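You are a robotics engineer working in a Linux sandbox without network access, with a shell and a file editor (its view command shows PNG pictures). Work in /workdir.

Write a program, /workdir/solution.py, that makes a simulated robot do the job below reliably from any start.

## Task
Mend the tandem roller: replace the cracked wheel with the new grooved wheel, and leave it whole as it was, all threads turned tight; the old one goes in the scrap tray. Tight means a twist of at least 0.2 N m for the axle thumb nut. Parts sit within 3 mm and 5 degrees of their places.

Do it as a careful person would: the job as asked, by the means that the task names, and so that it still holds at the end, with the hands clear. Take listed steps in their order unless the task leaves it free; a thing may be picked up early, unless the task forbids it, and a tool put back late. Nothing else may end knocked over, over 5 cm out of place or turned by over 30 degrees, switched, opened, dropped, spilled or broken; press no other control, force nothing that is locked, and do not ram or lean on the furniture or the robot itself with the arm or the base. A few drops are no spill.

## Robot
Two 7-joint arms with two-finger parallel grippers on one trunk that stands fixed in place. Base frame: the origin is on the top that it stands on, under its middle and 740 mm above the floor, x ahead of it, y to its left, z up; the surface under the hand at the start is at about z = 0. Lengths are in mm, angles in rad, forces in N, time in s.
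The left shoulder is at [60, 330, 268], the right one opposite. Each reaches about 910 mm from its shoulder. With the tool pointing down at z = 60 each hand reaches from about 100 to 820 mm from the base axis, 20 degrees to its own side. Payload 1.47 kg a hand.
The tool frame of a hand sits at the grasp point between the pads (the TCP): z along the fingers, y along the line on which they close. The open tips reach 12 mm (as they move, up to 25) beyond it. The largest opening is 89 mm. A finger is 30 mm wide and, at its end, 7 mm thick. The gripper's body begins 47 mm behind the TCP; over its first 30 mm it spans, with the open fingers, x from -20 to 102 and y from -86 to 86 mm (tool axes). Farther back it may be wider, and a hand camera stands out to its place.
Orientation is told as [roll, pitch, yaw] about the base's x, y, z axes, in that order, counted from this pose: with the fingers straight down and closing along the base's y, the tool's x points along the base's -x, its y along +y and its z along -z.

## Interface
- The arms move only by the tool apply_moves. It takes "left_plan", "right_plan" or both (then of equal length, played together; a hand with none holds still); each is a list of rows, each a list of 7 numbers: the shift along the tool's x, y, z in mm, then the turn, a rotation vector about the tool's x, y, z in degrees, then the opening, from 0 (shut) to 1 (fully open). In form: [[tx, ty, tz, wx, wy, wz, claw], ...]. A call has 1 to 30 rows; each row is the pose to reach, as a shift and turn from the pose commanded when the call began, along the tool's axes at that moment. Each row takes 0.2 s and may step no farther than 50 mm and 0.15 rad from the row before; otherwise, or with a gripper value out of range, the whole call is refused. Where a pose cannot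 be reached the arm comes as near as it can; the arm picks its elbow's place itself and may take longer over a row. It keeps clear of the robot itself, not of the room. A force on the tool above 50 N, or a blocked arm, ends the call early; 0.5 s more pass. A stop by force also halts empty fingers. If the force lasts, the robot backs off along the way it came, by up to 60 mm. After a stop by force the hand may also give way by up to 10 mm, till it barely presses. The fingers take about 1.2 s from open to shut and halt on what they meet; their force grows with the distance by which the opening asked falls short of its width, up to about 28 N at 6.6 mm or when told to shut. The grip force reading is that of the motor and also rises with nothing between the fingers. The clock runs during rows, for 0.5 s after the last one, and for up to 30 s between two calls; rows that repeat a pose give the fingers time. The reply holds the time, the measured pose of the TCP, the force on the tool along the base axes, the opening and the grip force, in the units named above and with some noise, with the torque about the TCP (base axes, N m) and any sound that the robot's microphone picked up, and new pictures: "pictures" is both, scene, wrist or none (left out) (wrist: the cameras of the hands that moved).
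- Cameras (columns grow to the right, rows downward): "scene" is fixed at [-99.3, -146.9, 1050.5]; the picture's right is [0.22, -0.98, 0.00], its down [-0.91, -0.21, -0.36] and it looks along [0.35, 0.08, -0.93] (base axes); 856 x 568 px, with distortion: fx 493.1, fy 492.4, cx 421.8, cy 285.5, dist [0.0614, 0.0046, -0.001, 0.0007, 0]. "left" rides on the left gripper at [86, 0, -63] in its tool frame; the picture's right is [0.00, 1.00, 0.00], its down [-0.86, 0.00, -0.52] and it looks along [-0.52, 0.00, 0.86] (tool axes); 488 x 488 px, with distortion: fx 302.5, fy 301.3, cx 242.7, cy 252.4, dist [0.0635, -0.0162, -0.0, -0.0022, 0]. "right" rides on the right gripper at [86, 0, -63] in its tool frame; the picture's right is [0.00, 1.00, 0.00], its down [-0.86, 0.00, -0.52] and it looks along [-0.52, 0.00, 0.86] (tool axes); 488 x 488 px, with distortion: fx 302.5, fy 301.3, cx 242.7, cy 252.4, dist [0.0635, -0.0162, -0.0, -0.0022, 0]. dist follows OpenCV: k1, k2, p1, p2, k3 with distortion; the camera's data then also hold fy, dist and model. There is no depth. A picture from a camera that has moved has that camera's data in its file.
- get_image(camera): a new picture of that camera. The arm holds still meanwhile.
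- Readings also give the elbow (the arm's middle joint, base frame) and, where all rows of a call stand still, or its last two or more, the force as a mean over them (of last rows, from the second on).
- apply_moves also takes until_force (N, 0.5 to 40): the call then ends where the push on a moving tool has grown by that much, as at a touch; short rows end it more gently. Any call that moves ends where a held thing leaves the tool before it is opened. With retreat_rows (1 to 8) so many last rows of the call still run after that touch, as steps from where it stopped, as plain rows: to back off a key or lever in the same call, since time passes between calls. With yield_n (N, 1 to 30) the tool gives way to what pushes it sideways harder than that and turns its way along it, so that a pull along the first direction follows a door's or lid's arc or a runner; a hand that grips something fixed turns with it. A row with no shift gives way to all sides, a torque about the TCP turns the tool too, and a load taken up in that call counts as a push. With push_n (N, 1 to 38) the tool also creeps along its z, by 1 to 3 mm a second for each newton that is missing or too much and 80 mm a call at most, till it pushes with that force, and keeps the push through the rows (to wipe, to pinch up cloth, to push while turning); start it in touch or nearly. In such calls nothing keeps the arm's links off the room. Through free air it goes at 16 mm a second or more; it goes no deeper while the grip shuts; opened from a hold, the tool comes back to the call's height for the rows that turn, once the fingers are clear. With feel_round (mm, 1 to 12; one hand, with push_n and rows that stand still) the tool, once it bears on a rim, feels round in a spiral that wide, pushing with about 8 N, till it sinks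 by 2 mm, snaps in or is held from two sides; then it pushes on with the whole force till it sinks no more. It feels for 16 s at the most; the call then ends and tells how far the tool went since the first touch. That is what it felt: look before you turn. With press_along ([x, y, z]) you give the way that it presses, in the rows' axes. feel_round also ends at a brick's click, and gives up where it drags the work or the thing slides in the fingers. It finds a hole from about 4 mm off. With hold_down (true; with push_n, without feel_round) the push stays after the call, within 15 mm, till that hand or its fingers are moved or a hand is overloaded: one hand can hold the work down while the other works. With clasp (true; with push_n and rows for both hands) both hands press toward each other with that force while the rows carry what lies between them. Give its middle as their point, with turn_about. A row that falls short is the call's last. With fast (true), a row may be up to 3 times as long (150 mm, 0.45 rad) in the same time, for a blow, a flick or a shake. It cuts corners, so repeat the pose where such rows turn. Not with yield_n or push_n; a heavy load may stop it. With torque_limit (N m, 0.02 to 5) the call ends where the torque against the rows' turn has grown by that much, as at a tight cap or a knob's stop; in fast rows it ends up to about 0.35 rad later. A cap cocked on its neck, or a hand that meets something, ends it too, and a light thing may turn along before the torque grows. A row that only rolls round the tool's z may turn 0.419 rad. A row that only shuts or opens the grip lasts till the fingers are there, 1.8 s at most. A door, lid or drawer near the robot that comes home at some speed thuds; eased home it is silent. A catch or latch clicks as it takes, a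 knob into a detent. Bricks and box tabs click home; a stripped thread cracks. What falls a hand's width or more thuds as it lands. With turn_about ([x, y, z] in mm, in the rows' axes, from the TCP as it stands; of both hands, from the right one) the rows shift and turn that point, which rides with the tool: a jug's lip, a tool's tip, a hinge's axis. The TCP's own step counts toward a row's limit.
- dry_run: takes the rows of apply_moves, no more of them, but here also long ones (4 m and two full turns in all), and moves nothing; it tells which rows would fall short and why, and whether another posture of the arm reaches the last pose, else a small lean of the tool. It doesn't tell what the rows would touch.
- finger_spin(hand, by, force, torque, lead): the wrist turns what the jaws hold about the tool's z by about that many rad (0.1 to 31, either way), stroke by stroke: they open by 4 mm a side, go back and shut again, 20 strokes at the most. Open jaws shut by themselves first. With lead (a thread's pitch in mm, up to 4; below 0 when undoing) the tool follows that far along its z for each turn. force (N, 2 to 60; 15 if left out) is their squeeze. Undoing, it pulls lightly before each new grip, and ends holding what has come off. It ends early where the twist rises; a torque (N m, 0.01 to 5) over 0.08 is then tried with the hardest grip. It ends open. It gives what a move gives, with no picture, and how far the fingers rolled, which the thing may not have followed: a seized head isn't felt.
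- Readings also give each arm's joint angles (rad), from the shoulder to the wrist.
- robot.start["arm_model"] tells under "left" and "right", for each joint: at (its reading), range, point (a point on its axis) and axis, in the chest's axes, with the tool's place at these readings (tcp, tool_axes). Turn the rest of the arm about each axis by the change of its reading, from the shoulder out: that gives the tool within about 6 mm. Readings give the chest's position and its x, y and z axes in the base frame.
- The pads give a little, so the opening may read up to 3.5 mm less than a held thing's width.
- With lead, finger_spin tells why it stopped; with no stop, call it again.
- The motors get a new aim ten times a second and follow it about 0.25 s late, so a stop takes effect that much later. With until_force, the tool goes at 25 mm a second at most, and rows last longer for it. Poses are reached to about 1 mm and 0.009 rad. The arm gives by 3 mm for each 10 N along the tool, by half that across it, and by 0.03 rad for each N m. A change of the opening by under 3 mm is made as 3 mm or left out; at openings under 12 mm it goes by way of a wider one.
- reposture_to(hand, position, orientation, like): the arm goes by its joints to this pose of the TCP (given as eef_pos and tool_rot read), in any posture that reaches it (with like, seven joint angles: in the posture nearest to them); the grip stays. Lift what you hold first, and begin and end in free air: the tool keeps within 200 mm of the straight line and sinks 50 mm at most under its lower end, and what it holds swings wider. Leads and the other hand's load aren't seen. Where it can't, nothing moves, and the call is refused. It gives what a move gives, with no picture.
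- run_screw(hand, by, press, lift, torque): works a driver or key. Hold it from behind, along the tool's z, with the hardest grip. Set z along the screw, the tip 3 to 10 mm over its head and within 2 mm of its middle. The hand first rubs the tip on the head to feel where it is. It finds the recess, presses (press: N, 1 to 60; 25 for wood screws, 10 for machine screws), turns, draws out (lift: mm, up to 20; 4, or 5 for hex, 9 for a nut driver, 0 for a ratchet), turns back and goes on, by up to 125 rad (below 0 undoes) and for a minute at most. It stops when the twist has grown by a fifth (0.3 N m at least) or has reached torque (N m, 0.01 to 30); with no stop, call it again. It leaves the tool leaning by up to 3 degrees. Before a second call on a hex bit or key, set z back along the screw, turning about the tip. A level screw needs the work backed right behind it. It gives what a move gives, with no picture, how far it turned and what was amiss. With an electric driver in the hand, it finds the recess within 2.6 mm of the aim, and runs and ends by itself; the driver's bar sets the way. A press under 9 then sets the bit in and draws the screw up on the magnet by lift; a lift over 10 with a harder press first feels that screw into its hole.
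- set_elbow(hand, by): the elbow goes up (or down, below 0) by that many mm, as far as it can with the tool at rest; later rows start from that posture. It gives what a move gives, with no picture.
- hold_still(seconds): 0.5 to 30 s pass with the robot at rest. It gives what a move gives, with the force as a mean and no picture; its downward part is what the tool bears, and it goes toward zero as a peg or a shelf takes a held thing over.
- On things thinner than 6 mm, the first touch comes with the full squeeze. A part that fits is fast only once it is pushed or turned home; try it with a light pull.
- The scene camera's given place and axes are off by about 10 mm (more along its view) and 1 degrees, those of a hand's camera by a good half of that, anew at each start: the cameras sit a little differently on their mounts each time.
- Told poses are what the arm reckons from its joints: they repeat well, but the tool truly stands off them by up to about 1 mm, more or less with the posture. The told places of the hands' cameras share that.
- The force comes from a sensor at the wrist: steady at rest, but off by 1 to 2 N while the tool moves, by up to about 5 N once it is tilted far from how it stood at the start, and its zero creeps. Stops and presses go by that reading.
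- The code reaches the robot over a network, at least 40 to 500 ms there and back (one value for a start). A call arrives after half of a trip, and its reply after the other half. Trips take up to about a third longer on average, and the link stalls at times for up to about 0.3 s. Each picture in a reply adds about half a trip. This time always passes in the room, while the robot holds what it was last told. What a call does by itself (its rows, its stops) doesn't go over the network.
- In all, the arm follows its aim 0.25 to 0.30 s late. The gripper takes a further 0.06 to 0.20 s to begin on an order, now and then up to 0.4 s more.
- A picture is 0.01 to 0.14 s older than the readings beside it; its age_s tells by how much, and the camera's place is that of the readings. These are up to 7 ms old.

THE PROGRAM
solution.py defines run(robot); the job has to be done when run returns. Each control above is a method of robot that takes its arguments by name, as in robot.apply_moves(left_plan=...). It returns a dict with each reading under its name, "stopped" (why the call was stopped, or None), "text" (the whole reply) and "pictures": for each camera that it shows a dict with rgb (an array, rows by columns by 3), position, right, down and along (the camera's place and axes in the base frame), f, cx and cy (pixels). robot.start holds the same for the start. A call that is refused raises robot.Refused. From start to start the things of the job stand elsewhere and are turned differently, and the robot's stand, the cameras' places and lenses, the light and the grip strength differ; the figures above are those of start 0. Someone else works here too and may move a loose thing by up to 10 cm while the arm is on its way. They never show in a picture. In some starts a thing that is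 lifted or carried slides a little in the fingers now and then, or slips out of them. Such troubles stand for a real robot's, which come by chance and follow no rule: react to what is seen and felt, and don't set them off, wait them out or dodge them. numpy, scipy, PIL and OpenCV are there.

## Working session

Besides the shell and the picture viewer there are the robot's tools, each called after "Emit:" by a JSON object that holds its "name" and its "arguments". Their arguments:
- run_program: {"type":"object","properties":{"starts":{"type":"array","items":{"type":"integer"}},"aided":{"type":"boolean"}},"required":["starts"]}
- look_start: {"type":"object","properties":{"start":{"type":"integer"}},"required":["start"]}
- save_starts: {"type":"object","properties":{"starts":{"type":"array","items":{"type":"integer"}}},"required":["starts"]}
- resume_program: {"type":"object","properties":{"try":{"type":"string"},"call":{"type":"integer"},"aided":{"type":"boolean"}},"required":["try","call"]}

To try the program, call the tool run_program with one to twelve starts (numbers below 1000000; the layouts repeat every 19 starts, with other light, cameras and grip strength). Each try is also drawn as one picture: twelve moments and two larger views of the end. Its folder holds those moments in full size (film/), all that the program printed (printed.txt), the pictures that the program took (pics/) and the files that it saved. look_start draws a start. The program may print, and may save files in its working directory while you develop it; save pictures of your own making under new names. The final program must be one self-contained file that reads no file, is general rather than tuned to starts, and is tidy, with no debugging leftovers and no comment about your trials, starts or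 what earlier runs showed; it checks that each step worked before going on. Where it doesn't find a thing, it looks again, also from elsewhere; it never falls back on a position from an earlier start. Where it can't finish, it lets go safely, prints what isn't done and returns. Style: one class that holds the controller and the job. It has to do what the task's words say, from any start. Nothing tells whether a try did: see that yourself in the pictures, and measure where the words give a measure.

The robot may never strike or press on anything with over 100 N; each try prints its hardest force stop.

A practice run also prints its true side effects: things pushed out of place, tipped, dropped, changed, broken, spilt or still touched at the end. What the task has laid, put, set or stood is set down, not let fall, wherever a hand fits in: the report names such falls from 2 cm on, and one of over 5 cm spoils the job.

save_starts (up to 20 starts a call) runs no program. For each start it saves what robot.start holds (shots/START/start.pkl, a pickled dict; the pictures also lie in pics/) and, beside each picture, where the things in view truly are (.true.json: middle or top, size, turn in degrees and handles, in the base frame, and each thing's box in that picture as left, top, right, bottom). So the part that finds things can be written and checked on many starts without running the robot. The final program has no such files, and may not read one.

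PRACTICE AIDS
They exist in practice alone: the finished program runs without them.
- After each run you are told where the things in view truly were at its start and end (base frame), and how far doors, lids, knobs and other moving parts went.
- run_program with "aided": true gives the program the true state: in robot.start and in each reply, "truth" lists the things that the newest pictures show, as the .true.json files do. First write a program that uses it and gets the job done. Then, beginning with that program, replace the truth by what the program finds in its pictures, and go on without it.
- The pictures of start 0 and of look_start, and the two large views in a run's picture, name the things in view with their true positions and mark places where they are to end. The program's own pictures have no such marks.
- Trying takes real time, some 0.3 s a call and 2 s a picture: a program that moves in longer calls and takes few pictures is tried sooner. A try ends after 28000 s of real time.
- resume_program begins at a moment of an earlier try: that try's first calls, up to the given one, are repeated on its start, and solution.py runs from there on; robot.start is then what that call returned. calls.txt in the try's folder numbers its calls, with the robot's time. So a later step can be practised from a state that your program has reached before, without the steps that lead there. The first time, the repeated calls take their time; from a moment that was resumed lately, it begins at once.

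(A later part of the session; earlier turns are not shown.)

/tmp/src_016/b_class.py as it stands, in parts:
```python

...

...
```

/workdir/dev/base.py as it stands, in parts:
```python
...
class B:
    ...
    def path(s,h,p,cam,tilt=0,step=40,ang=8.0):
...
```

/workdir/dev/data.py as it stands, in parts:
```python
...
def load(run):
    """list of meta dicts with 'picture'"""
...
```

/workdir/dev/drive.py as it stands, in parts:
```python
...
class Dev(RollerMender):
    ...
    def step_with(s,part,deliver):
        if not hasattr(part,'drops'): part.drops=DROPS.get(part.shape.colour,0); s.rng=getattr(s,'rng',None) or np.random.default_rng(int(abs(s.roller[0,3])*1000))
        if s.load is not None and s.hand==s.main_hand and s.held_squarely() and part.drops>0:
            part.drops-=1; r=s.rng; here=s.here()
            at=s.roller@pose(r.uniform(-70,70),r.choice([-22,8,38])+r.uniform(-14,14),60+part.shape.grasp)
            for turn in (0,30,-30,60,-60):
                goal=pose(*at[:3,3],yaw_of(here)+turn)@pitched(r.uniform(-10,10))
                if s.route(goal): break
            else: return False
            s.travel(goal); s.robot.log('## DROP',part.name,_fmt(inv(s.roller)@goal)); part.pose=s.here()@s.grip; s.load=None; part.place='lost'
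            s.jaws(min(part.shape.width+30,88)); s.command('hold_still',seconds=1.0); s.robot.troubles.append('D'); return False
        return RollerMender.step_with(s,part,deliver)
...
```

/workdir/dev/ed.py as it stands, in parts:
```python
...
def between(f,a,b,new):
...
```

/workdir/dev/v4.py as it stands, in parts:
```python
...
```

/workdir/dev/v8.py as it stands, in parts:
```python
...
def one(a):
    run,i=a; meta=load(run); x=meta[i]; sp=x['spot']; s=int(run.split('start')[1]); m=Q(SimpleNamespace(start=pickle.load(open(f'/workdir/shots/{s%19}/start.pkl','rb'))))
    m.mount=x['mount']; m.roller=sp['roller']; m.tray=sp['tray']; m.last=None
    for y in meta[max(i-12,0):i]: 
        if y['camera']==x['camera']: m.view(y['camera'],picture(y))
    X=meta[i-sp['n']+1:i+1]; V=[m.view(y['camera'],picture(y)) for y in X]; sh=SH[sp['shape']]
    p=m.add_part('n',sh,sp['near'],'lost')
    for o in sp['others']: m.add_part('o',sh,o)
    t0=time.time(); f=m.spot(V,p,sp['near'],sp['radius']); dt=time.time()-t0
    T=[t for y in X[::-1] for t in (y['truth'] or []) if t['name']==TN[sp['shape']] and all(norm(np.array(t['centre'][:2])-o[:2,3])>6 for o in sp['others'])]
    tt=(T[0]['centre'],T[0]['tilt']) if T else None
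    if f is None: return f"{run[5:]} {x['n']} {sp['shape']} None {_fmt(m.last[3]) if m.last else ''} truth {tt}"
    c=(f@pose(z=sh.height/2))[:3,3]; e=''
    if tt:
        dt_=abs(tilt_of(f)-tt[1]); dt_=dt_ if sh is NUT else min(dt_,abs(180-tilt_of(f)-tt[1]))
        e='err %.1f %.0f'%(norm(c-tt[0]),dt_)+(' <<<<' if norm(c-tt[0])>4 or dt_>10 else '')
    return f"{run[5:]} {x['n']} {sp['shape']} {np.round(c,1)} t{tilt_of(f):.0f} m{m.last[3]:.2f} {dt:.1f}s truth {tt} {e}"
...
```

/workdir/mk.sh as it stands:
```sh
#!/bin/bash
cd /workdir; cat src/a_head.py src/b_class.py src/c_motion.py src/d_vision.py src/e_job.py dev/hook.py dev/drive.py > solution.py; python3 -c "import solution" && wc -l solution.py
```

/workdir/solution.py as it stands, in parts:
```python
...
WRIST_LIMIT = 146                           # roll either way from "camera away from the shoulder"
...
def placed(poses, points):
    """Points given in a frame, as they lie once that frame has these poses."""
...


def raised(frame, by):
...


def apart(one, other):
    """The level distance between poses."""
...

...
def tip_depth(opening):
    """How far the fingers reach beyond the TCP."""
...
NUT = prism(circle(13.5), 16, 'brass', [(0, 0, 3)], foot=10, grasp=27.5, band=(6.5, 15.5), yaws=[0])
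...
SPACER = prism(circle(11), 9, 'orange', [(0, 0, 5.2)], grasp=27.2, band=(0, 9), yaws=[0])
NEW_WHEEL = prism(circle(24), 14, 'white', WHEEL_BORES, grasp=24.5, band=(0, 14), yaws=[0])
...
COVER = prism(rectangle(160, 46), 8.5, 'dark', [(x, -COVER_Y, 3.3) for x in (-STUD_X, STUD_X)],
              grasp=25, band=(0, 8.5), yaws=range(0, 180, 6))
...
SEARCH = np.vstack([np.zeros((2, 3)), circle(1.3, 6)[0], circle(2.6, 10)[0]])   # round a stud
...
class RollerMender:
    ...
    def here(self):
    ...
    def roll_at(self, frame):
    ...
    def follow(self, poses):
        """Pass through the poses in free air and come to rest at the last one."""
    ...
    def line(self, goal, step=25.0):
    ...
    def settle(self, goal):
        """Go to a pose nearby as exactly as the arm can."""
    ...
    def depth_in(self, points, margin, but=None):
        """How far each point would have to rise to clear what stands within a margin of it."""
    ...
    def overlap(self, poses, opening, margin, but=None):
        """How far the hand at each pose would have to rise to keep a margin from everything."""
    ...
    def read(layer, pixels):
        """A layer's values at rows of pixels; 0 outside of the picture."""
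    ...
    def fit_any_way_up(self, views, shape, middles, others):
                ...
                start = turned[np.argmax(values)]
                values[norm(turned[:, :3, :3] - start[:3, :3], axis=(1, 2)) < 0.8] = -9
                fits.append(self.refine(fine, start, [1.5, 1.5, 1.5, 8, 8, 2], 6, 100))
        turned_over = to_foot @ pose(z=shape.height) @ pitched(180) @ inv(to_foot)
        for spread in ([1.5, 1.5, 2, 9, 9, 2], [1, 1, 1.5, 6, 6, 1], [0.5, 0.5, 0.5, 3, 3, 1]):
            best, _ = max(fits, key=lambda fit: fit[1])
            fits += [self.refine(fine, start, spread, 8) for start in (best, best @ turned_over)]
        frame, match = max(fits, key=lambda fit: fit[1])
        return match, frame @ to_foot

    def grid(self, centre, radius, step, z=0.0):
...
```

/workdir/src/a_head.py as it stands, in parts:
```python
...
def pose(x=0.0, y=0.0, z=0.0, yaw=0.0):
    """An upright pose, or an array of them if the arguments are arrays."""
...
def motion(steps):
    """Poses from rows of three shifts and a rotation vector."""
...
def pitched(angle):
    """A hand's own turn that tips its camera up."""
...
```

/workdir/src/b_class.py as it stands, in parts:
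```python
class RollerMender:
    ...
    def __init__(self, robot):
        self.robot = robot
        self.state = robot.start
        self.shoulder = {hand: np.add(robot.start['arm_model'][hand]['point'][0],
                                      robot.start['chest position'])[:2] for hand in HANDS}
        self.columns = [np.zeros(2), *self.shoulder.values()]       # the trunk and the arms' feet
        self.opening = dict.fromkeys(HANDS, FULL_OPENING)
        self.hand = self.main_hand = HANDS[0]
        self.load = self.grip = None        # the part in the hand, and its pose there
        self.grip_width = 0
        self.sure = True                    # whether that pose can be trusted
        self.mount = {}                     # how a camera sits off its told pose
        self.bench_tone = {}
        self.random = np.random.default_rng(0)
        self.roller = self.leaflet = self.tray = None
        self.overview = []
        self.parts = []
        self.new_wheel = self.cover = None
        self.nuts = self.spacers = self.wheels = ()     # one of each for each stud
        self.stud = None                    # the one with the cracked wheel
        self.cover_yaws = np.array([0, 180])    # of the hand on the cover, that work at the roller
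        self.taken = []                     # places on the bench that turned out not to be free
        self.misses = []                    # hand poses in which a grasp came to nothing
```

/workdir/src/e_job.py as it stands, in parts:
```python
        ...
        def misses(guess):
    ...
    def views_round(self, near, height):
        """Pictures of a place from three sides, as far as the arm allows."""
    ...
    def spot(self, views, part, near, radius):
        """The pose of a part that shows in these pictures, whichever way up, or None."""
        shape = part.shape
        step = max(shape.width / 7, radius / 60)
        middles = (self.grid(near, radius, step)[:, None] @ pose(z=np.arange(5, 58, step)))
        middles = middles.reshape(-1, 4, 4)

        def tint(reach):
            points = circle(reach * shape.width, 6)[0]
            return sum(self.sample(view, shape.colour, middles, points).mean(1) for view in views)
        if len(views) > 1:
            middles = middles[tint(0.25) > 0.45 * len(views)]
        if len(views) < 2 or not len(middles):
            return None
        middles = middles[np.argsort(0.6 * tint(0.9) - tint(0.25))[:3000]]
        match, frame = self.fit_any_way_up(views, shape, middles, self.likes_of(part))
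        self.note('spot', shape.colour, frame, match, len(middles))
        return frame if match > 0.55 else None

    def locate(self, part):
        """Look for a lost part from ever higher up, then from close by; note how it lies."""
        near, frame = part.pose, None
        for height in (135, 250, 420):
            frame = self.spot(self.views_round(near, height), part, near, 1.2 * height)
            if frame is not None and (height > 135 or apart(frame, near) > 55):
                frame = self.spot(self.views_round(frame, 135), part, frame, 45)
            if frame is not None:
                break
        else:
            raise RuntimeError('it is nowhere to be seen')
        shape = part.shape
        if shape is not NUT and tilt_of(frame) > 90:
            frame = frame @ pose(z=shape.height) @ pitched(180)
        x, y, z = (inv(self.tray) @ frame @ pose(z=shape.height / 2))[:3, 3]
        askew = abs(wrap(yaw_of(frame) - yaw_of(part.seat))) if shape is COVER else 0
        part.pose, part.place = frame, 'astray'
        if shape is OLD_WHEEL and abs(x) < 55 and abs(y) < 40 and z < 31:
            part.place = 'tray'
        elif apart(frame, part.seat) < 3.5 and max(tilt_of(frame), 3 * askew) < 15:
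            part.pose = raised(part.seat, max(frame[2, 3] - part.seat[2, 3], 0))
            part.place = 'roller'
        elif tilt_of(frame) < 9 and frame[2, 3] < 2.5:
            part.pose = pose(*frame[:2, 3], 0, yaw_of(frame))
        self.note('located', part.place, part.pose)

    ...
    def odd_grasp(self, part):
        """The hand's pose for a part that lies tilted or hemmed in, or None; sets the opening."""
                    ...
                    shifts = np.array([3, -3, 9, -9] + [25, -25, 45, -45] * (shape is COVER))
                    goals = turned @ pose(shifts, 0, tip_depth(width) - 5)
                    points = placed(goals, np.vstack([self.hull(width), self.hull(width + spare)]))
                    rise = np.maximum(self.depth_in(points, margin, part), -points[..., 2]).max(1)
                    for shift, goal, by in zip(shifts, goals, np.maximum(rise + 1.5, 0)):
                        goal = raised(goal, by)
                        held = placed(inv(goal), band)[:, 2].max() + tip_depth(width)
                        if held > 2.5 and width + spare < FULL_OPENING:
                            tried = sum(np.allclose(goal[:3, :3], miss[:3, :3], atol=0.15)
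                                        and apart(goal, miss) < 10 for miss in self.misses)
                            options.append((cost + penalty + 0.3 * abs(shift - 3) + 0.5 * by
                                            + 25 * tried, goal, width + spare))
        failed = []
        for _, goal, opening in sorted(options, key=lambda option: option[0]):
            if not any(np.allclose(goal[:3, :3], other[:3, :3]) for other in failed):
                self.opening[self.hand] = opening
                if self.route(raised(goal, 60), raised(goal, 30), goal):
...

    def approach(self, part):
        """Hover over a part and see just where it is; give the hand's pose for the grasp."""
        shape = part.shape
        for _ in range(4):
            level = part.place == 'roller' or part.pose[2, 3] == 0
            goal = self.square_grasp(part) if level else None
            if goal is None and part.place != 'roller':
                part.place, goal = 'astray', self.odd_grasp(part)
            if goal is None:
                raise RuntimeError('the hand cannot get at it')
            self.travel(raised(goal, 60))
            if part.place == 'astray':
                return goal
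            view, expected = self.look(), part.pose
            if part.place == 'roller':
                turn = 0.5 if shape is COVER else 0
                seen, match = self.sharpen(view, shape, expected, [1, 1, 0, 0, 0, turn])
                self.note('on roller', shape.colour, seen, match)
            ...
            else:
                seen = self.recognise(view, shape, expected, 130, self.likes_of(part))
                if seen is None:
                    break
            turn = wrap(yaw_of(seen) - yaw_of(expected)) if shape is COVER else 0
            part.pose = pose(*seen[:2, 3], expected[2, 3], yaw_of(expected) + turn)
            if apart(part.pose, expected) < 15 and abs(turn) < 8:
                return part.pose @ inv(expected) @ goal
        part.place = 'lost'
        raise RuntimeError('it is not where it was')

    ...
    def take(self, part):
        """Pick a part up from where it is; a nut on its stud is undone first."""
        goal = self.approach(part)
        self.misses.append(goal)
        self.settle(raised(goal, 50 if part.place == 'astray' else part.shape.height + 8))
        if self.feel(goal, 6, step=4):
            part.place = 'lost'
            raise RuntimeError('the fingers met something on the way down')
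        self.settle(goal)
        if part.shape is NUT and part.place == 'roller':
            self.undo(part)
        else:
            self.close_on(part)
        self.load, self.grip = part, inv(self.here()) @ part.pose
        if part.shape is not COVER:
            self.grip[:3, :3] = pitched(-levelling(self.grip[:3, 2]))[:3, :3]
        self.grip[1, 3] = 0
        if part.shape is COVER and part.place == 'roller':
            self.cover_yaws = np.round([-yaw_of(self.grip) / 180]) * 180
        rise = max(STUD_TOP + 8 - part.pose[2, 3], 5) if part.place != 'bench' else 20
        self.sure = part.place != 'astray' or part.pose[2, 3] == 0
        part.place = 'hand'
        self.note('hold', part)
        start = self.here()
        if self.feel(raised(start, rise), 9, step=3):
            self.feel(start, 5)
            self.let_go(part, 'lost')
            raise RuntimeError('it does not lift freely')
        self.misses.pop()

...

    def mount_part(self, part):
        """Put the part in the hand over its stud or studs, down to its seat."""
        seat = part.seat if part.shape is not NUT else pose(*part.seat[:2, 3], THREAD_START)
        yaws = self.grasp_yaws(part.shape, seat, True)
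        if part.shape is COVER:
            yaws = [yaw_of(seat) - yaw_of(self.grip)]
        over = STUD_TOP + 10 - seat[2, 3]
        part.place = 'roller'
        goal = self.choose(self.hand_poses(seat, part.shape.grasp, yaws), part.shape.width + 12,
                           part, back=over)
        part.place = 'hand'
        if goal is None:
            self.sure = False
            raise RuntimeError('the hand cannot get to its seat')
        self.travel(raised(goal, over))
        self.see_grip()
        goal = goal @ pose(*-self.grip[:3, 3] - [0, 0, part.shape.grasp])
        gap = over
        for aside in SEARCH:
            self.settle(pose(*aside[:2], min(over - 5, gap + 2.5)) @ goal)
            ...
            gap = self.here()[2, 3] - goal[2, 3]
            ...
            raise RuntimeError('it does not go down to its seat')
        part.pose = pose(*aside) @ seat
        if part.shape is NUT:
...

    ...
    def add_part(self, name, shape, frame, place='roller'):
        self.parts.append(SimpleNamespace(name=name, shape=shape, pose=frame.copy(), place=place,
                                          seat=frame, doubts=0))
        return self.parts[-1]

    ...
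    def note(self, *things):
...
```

```bash
cd /workdir; grep "##" runs/020_start1/log.txt | grep -v cannot | tail -4 | cut -c1-150; grep "##" runs/020_start0/log.txt | grep -v cannot | awk '$1>130' | cut -c1-130;  grep "##" runs/020_start16/log.txt | grep -v cannot | awk '$1>120' | cut -c1-130; grep -E "## (gap|grip|inspect)" runs/020_start10/log.txt | cut -c1-130
```

```text
122 157.6 ## hold thumb nut
126 160.9 ## DROP thumb nut <51.5 -14.6 87.5 y-66.9 l7.7>
140 174.2 ## spot brass <499.4 66.9 23.6 y142.1 l11.0> 0.59 421
140 174.2 ## located astray <499.4 66.9 23.6 y142.1 l11.0>
132 175.2 ## DROP thumb nut <51.0 45.8 87.5 y161.3 l6.2>
146 188.7 ## spot brass <208.4 79.0 -0.3 y-2.8 l2.6> 1.84 671
146 188.7 ## located astray <208.4 79.0 0.0 y-2.8 l0.0>
154 205.0 ## hold thumb nut
158 210.8 ## DROP thumb nut <1.3 36.3 87.5 y105.8 l6.2>
173 225.6 ## spot brass <208.7 101.9 16.4 y13.2 l177.4> 1.84 634
173 225.6 ## located astray <208.7 101.9 16.4 y13.2 l177.4>
174 225.6 ## odd <214.7 104.2 31.1 y22.0 l40.0> 40.95 32.31
180 240.8 ## hold thumb nut
182 245.2 ## TROUBLE thumb nut it left the fingers
197 261.0 ## spot brass <210.1 102.0 16.2 y-27.0 l179.5> 1.85 714
197 261.0 ## located astray <210.1 102.0 16.2 y-27.0 l179.5>
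198 261.0 ## odd <215.8 100.7 31.1 y-13.0 l40.0> 41.00 32.60
203 274.0 ## hold thumb nut
225 305.3 ## spot brass <264.4 140.6 15.4 y96.3 l101.0> 1.18 164
225 305.3 ## located astray <264.4 140.6 15.4 y96.3 l101.0>
226 305.3 ## odd <264.6 119.2 31.1 y-89.6 l40.0> 40.86 6.05
232 320.0 ## hold thumb nut
255 353.4 ## spot brass <254.3 140.4 0.1 y18.2 l5.2> 1.80 293
255 353.4 ## located astray <254.3 140.4 0.0 y18.2 l0.0>
259 357.7 ## on roller brass <135.0 62.7 37.0 y-90.0 l0.0> 0.97
299 441.2 ## hold thumb nut
304 445.7 ## DROP thumb nut <-35.7 -5.6 87.5 y161.2 l3.6>
320 461.5 ## spot brass <82.2 -1.8 13.0 y2.2 l91.0> 0.98 421
335 478.7 ## spot brass <80.4 -4.2 19.5 y-5.3 l120.1> 0.62 49
335 478.7 ## located astray <80.4 -4.2 19.5 y-5.3 l120.1>
354 478.7 ## odd <73.9 -3.9 34.0 y-2.8 l0.0> 40.97 27.63
359 489.9 ## hold thumb nut
380 514.5 ## spot brass <234.7 67.2 -0.3 y5.2 l1.9> 1.85 533
380 514.5 ## located astray <234.7 67.2 0.0 y5.2 l0.0>
384 519.5 ## on roller dark <143.1 101.6 29.0 y-90.0 l0.0> 0.96
389 526.4 ## hold cover
393 531.3 ## DROP cover <-54.9 47.6 85.0 y0.3 l6.2>
409 548.5 ## spot dark <194.1 154.7 2.9 y-90.8 l9.6> 1.67 1288
409 548.5 ## located astray <194.1 154.7 2.9 y-90.8 l9.6>
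125 178.9 ## TROUBLE thumb nut it left the fingers
139 192.8 ## spot brass <509.6 -64.8 43.4 y-36.8 l2.4> 1.82 735
139 192.8 ## located roller <510.2 -64.8 43.4 y-0.0 l0.0>
143 197.9 ## on roller brass <510.2 -65.1 43.4 y-0.0 l0.0> 0.99
152 211.8 ## hold thumb nut
156 215.6 ## DROP thumb nut <36.8 50.4 87.5 y175.7 l5.2>
170 230.4 ## spot brass <622.9 -3.3 16.7 y-98.7 l179.6> 1.87 645
170 230.4 ## located astray <622.9 -3.3 16.7 y-98.7 l179.6>
171 230.4 ## odd <622.6 -1.7 30.1 y-79.9 l20.0> 40.98 35.70
176 240.4 ## hold thumb nut
198 273.3 ## spot brass <540.1 -151.2 0.2 y46.0 l5.8> 1.94 702
198 273.3 ## located astray <540.1 -151.2 0.0 y46.0 l0.0>
202 280.3 ## on roller brass <588.3 -64.1 37.0 y-0.0 l0.0> 1.00
244 366.4 ## hold thumb nut
249 371.2 ## DROP thumb nut <-22.9 43.2 87.5 y166.8 l4.2>
263 385.6 ## spot brass <511.6 13.5 17.0 y-30.7 l177.9> 1.87 348
263 385.6 ## located astray <511.6 13.5 17.0 y-30.7 l177.9>
264 385.6 ## odd <505.4 15.1 31.1 y164.8 l40.0> 41.00 31.45
271 404.1 ## hold thumb nut
293 436.3 ## spot brass <620.8 -142.8 13.5 y-85.5 l92.6> 1.25 438
293 436.3 ## located astray <620.8 -142.8 13.5 y-85.5 l92.6>
294 436.3 ## odd <621.5 -122.1 30.7 y88.0 l20.0> 40.83 4.28
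301 453.1 ## hold thumb nut
322 482.3 ## spot brass <629.5 -146.0 -0.2 y-60.7 l1.7> 1.94 533
322 482.3 ## located astray <629.5 -146.0 0.0 y-60.7 l0.0>
331 499.5 ## hold thumb nut
335 506.5 ## DROP thumb nut <-65.1 -11.5 87.5 y78.0 l8.1>
349 522.4 ## spot brass <441.0 -160.1 17.0 y73.0 l173.4> 1.81 494
361 535.7 ## spot brass <440.8 -160.6 16.9 y140.2 l178.3> 1.89 215
361 535.7 ## located astray <440.8 -160.6 16.9 y140.2 l178.3>
362 535.7 ## odd <438.7 -166.5 31.1 y-109.6 l40.0> 40.89 31.60
371 556.1 ## hold thumb nut
391 586.5 ## spot brass <444.9 -138.9 13.8 y-129.7 l87.8> 1.23 414
391 586.5 ## located astray <444.9 -138.9 13.8 y-129.7 l87.8>
392 586.5 ## odd <455.2 -121.0 32.0 y60.1 l20.0> 40.89 2.84
402 606.2 ## hold thumb nut
422 634.8 ## spot brass <449.7 -145.9 -0.2 y120.7 l1.9> 1.95 527
422 634.8 ## located astray <449.7 -145.9 0.0 y120.7 l0.0>
430 650.0 ## hold thumb nut
442 666.5 ## on roller dark <549.6 -56.9 29.0 y0.0 l0.0> 0.98
445 671.9 ## hold cover
449 676.9 ## DROP cover <-20.7 32.6 85.0 y0.2 l2.7>
463 693.2 ## spot dark <531.4 -20.2 9.6 y-179.6 l174.8> 0.71 1025
463 693.2 ## located astray <531.4 -21.0 0.0 y0.9 l0.0>
536 875.9 ## grip 0.25 0.48 0.68
538 881.1 ## gap 23.40 [0.0, 0.0, 0.0]
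542 886.7 ## gap 23.10 [0.0, 0.0, 0.0]
545 890.7 ## gap 23.20 [1.3, 0.0, 0.0]
549 896.1 ## gap 23.20 [0.65, 1.13, 0.0]
553 903.5 ## gap -0.50 [-0.65, 1.13, 0.0]
567 920.5 ## grip -0.74 0.52 0.67
570 927.0 ## gap 9.20 [0.0, 0.0, 0.0]
572 929.7 ## gap 9.10 [0.0, 0.0, 0.0]
576 935.2 ## gap 9.70 [1.3, 0.0, 0.0]
580 940.7 ## gap 9.30 [0.65, 1.13, 0.0]
585 947.4 ## gap 7.60 [-0.65, 1.13, 0.0]
589 953.6 ## gap -0.60 [-1.3, 0.0, 0.0]
607 978.4 ## grip -0.00 0.55 0.87
610 984.9 ## gap 0.60 [0.0, 0.0, 0.0]
625 1005.1 ## grip -0.32 0.56 0.89
630 1012.6 ## gap 5.10 [0.0, 0.0, 0.0]
632 1015.6 ## gap 4.70 [0.0, 0.0, 0.0]
637 1022.4 ## gap 4.90 [1.3, 0.0, 0.0]
641 1027.8 ## gap 5.00 [0.65, 1.13, 0.0]
644 1031.9 ## gap 4.80 [-0.65, 1.13, 0.0]
648 1037.6 ## gap 4.90 [-1.3, 0.0, 0.0]
650 1040.6 ## gap 3.10 [-0.65, -1.13, 0.0]
655 1047.3 ## gap 3.20 [0.65, -1.13, 0.0]
657 1050.1 ## gap 4.50 [2.6, 0.0, 0.0]
662 1056.8 ## gap 4.70 [2.1, 1.53, 0.0]
664 1059.6 ## gap 4.70 [0.8, 2.47, 0.0]
666 1062.5 ## gap 4.60 [-0.8, 2.47, 0.0]
669 1066.7 ## gap 4.40 [-2.1, 1.53, 0.0]
674 1073.5 ## gap 3.60 [-2.6, 0.0, 0.0]
676 1076.3 ## gap 4.30 [-2.1, -1.53, 0.0]
678 1079.5 ## gap -0.70 [-0.8, -2.47, 0.0]
823 1331.3 ## grip 1.05 0.60 0.87
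825 1335.4 ## gap 0.30 [0.0, 0.0, 0.0]
933 1534.8 ## inspect cover [[0.95, 0.87], [0.21, 0.87], [2.66, 0.80]]
933 1534.8 ## inspect thumb nut [[1.02, 0.98], [0.69, 1.00], [0.91, 0.98]]
933 1534.8 ## inspect thumb nut [[0.73, 1.00], [0.82, 1.00], [0.69, 0.99]]
```

```bash
cd /workdir && python3 - <<'EOF'
import sys; sys.path.insert(0,'dev'); from ed import *
between('d_vision.py',"            few = [pose(yaw=yaw) @ pitched(tilt) for yaw in range(0, 360, 15)","        else:\n            few",'''            few = [pose(yaw=yaw) @ motion([0, 0, 0, *lean, 0]) for yaw in range(0, 360, 15)
                   for lean in ((0, 7), (0, 28), (45, 0))]
            many = [pose(yaw=yaw) @ motion([0, 0, 0, roll, pitch, 0]) for yaw in range(0, 360, 6)
                    for roll in (-75, -45, -20, 0, 20, 45, 75) for pitch in (-30, -15, 0, 15, 30)]
''')
EOF
./mk.sh; OMP_NUM_THREADS=1 python3 dev/v8.py dark '020_*' '017_start6' '018_*' | cut -c1-130; python3 dev/v4.py 020_start16:452:c:532,-16,19 020_start16:457:c:532,-16,19 020_start16:463:c:532,-16,19 020_start0:325:n:82,-2,13 020_start0:330:n:82,-2,13 020_start0:335:n:82,-2,13
```

```text
1506 solution.py
020_start0 409 dark [194.8 154.8   7.1] t10 m1.67 3.8s truth ([195.0, 154.0, 8.0], 9) err 1.2 1
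020_start10 357 dark [196.3 -80.7   8.1] t176 m1.74 4.0s truth ([197.0, -82.0, 9.0], 5) err 1.7 1
020_start10 383 dark [274.1  11.1   3.7] t180 m1.85 3.5s truth ([274.0, 10.0, 4.0], 0) err 1.2 0
020_start16 463 dark [531.4 -17.3  18.4] t44 m1.52 3.4s truth ([532.0, -16.0, 19.0], 43) err 1.5 1
017_start6 266 dark [ 506.8 -104.2   14.1] t151 m1.55 4.2s truth ([507.0, -104.0, 15.0], 29) err 0.9 0
017_start6 293 dark [ 509.2 -108.7   13. ] t25 m1.65 4.3s truth ([509.0, -108.0, 14.0], 26) err 1.3 1
017_start6 325 dark [ 391.  -106.1    3.5] t180 m1.84 4.1s truth ([391.0, -106.0, 4.0], 0) err 0.5 0
017_start6 350 dark [500.8 -21.2  34.3] t157 m1.60 4.5s truth None 
017_start6 376 dark [ 416.9 -145.3    3.5] t180 m1.86 4.0s truth None 
018_start13 360 dark [549.3 222.6   3.7] t180 m1.62 3.7s truth ([550.0, 223.0, 4.0], 0) err 0.9 0
020_start16:452:c:532,-16,19 455 look<look<views_round<locate (532, -16, 19) ? [-0.27  0.04  4.96]
020_start16:457:c:532,-16,19 459 look<look<views_round<locate (532, -16, 19) ? [-0.27  0.05  4.98]
020_start16:463:c:532,-16,19 463 look<look<views_round<locate (532, -16, 19) ? [-0.26  0.04  4.97]
020_start0:325:n:82,-2,13 331 look<look<views_round<locate (82, -2, 13) ? [-0.29  0.1   4.9 ]
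020_start0:330:n:82,-2,13 331 look<look<views_round<locate (82, -2, 13) ? [-0.29  0.1   4.9 ]
020_start0:335:n:82,-2,13 335 look<look<views_round<locate (82, -2, 13) ? [-0.29  0.09  4.86]
```

View /workdir/v/a.png

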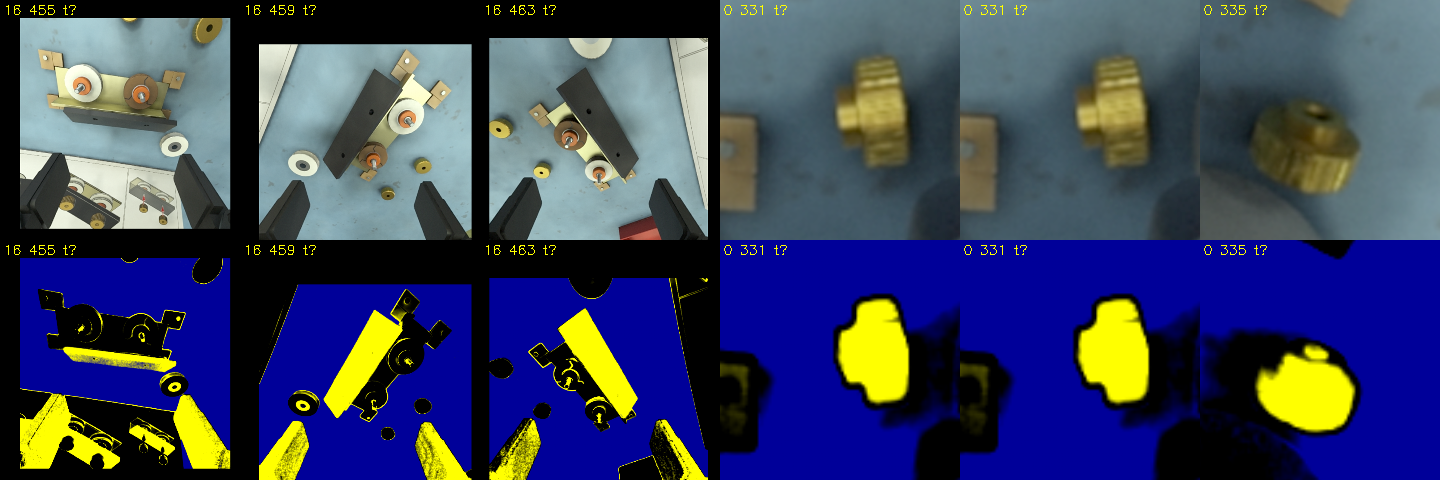

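```bash
cd /workdir && python3 - <<'EOF'
import sys; sys.path.insert(0,'dev'); from ed import *
sub('b_class.py','''        self.misses = []                    # hand poses in which a grasp came to nothing
''','')
between('e_job.py',"                            tried = sum(np.allclose","    def approach(",'''                            tried = sum(np.allclose(goal[:3, :3], miss[:3, :3], atol=0.3)
                                        and apart(goal, miss) < 10 for miss in part.misses)
                            options.append((cost + penalty + 0.3 * abs(shift - 3) + 0.5 * by
                                            + 25 * tried, width + spare, [goal]))
        path = self.cheapest(options)
        return path[0] if path else None

    def cheapest(self, options):
        """Of (cost, opening, path), the best path that the arm can take, or None; sets the opening."""
        failed = []
        for _, opening, path in sorted(options, key=lambda option: option[0]):
            if not any(np.allclose(path[0][:3, :3], other[:3, :3]) for other in failed):
                self.opening[self.hand] = opening
                if self.route(raised(path[0], 60), raised(path[0], 30), *path):
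                    self.note('odd', path, opening, _)
                    return path
                failed.append(path[0])
        return None

    def nudge(self, part):
        """With shut fingers, push a part that cannot be gripped toward the open bench."""
        body = placed(part.pose, part.shape.body)
        options = []
        for way in pose(*body.mean(0)[:2], 0, np.arange(0, 360, 15)):
            along, across, z = placed(inv(way), body)[np.abs(placed(inv(way), body)[:, 1]) < 15].T
            moved = placed(way @ pose(30) @ inv(way), body)
            cost = (self.random.uniform(0, 5) + 2 * np.sum(self.depth_in(moved, 0.1, part) > 2)
                    + 0.2 * (apart(way, self.roller) - apart(way @ pose(30), self.roller)))
            for yaw in (-90, 90):
                path = way @ pose(along.min() + np.array([-13, 0, 13, 26]), 0, tip_depth(0), yaw)
                rise = max(self.overlap(path, 0, 3, part).max(), 0) + 2.5
                contact = z[along < along.min() + 8].max() - rise
                if contact > 3:
                    options.append((cost - min(contact, 8), 0, list(raised(path, rise))))
        path = self.cheapest(options)
        if path:
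            self.travel(raised(path[0], 60))
            part.place, part.misses = 'lost', []
            if not self.feel(path[0], 6, step=4):
                self.feel(path[-1], 8)
                self.feel(path[0], 8)

''')
sub('e_job.py','''                part.place, goal = 'astray', self.odd_grasp(part)
            if goal is None:
''','''                part.place = 'astray'
                goal = self.odd_grasp(part) if len(part.misses) < 2 else None
                if goal is None:
                    self.nudge(part)
                    part.misses = []
            if goal is None:
''')
sub('e_job.py',"            part.place, part.misses = 'lost', []\n","            part.place = 'lost'\n")
sub('e_job.py',"        self.misses.append(goal)","        part.misses.append(goal)")
sub('e_job.py',"        self.misses.pop()","        part.misses = []")
sub('e_job.py',"seat=frame, doubts=0))","seat=frame, doubts=0, misses=[]))")
sub('e_job.py','''            along, across, z = placed(inv(way), body)[np.abs(placed(inv(way), body)[:, 1]) < 15].T
''','''            ahead = placed(inv(way), body)
            along, _, z = ahead[np.abs(ahead[:, 1]) < 15].T
''')
# locate keeps the best fit
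sub('e_job.py','''        """The pose of a part that shows in these pictures, whichever way up, or None."""''','''        """The best match of a part in these pictures, whichever way up, and its pose."""''')
sub('e_job.py','''not len(middles):
            return None''','''not len(middles):
            return 0, near''')
sub('e_job.py',"        return frame if match > 0.55 else None\n","        return match, frame\n")
between('e_job.py',"        near, frame = part.pose, None\n","        shape = part.shape\n        if shape is not NUT and tilt",'''        near, fits = part.pose, []
        for height in (135, 250, 420):
            match, frame = self.spot(self.views_round(near, height), part, near, 1.2 * height)
            if match > 0.55 and (height > 135 or apart(frame, near) > 55):
                fits.append((match - 0.3, frame))
                match, frame = self.spot(self.views_round(frame, 135), part, frame, 45)
            fits.append((match, frame))
            match, frame = max(fits, key=lambda fit: fit[0])
            if match > 0.9:
                break
        if match < 0.65:
            raise RuntimeError('it is nowhere to be seen')
''')
between('e_job.py',"        gap = over\n","        part.pose = pose(*aside) @ seat",'''        aside = self.find_seat(goal, over - 7.5)
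        if aside is None:
            self.follow(self.line(raised(goal, over)))
            self.sure = False
            raise RuntimeError('it does not go down to its seat')
''')
sub('e_job.py','''    def mount_part(self, part):''','''    def find_seat(self, goal, gap):
        """Lower the hand gently here and there till it gets down; give the offset, or None."""
        places, gaps = list(SEARCH), []
        while places:
            aside = places.pop(0)
            self.settle(pose(*aside[:2], gap + 2.5) @ goal)
            self.feel(raised(self.here(), goal[2, 3] - 5 - self.here()[2, 3]), 7, step=2.5)
            gap = self.here()[2, 3] - goal[2, 3]
            self.note('gap', gap, aside)
            if gap < 2.5:
                return aside
            if gap < min(gaps, default=0) - 1:      # on the chamfer: the hole is close by
                places = [*(aside + 0.8 * SEARCH[1:8]), *places]
            gaps.append(gap)
        return None

    def mount_part(self, part):''')
d=open('dev/v8.py').read()
d=d.replace("f=m.spot(V,p,sp['near'],sp['radius'])","mt,f=m.spot(V,p,sp['near'],sp['radius']); f=f if mt else None")
open('dev/v8.py','w').write(d)
EOF
./mk.sh; python3 dev/lint.py
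cat > dev/v9.py <<'EOF'
# offline: what nudge / odd_grasp would choose for a given lie (arm limits ignored but for the wrist)
import sys; sys.path.insert(0,'/workdir/dev')
from v2 import *
from solution import _fmt
class Q(Off):
    def route(s,goal,*a): return abs(s.roll_at(goal))<WRIST_LIMIT
    def travel(s,g): pass
    def feel(s,*a,**k): return False
for st,roller,hand,f in ((16,pose(550,-65,0,0),'right',pose(532,-16,19)@motion([0,0,0,-43,0,0])@pose(z=-4.25)),(0,pose(135,101,0,-90),'left',pose(195,154,7.5,-90)@motion([0,0,0,-9.5,0,0])@pose(z=-4.25))):
    m=Q(SimpleNamespace(start=pickle.load(open(f'/workdir/shots/{st}/start.pkl','rb')))); m.hand=hand; m.roller=roller
    for sh,z in ((SPACER,20),(NEW_WHEEL,6)):
        for x in (-39,39): m.add_part('x',sh,roller@pose(x,0,z))
    p=m.add_part('c',COVER,f,'astray'); print('odd',m.odd_grasp(p))
    for k in range(3): t=time.time(); m.nudge(p); print(time.time()-t)
EOF
python3 dev/v9.py
```

```text
1550 solution.py
unused methods []
unused globals []
  ## odd [<535.0 -4.6 41.0 y0.0 l40.0>] 60.38 11.19
odd [[ 1.00000000e+00 -1.43256462e-17  3.93593894e-17  5.35000000e+02]
 [-1.43256462e-17  7.66044443e-01  6.42787610e-01 -4.61660299e+00]
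 [-3.93593894e-17 -6.42787610e-01  7.66044443e-01  4.09555928e+01]
 [ 0.00000000e+00  0.00000000e+00  0.00000000e+00  1.00000000e+00]]
  ## odd [<553.0 -52.4 56.5 y30.0 l0.0>, <546.5 -41.2 56.5 y30.0 l0.0>, <540.0 -29.9 56.5 y30.0 l0.0>, <533.5 -18.7 56.5 y30.0 l0.0>] 0 -9.52
0.06346869468688965
  ## odd [<553.0 -52.4 56.5 y30.0 l0.0>, <546.5 -41.2 56.5 y30.0 l0.0>, <540.0 -29.9 56.5 y30.0 l0.0>, <533.5 -18.7 56.5 y30.0 l0.0>] 0 -11.56
0.06504416465759277
  ## odd [<540.8 -49.0 56.5 y15.0 l0.0>, <537.5 -36.4 56.5 y15.0 l0.0>, <534.1 -23.8 56.5 y15.0 l0.0>, <530.7 -11.3 56.5 y15.0 l0.0>] 0 -11.53
0.06212949752807617
odd None
  ## odd [<195.0 61.0 27.5 y0.0 l0.0>, <195.0 74.0 27.5 y0.0 l0.0>, <195.0 87.0 27.5 y0.0 l0.0>, <195.0 100.0 27.5 y0.0 l0.0>] 0 -5.44
0.06292939186096191
  ## odd [<195.0 61.0 27.5 y0.0 l0.0>, <195.0 74.0 27.5 y0.0 l0.0>, <195.0 87.0 27.5 y0.0 l0.0>, <195.0 100.0 27.5 y0.0 l0.0>] 0 -5.03
0.06475496292114258
  ## odd [<195.0 61.0 27.5 y0.0 l0.0>, <195.0 74.0 27.5 y0.0 l0.0>, <195.0 87.0 27.5 y0.0 l0.0>, <195.0 100.0 27.5 y0.0 l0.0>] 0 -6.79
0.0624082088470459
```

```bash
cd /workdir && sed -i "s/^DROPS = .*/DROPS = {'brass':1,'dark':3,'orange':1,'brown':1,'white':1}/; s/^BIAS = .*/BIAS = 1.3/" dev/drive.py && sed -i 's/int(abs(s.roller\[0,3\])\*1000)/int(abs(s.roller[0,3])*1000)+21/' dev/drive.py && ./mk.sh
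```

```text
1550 solution.py
```

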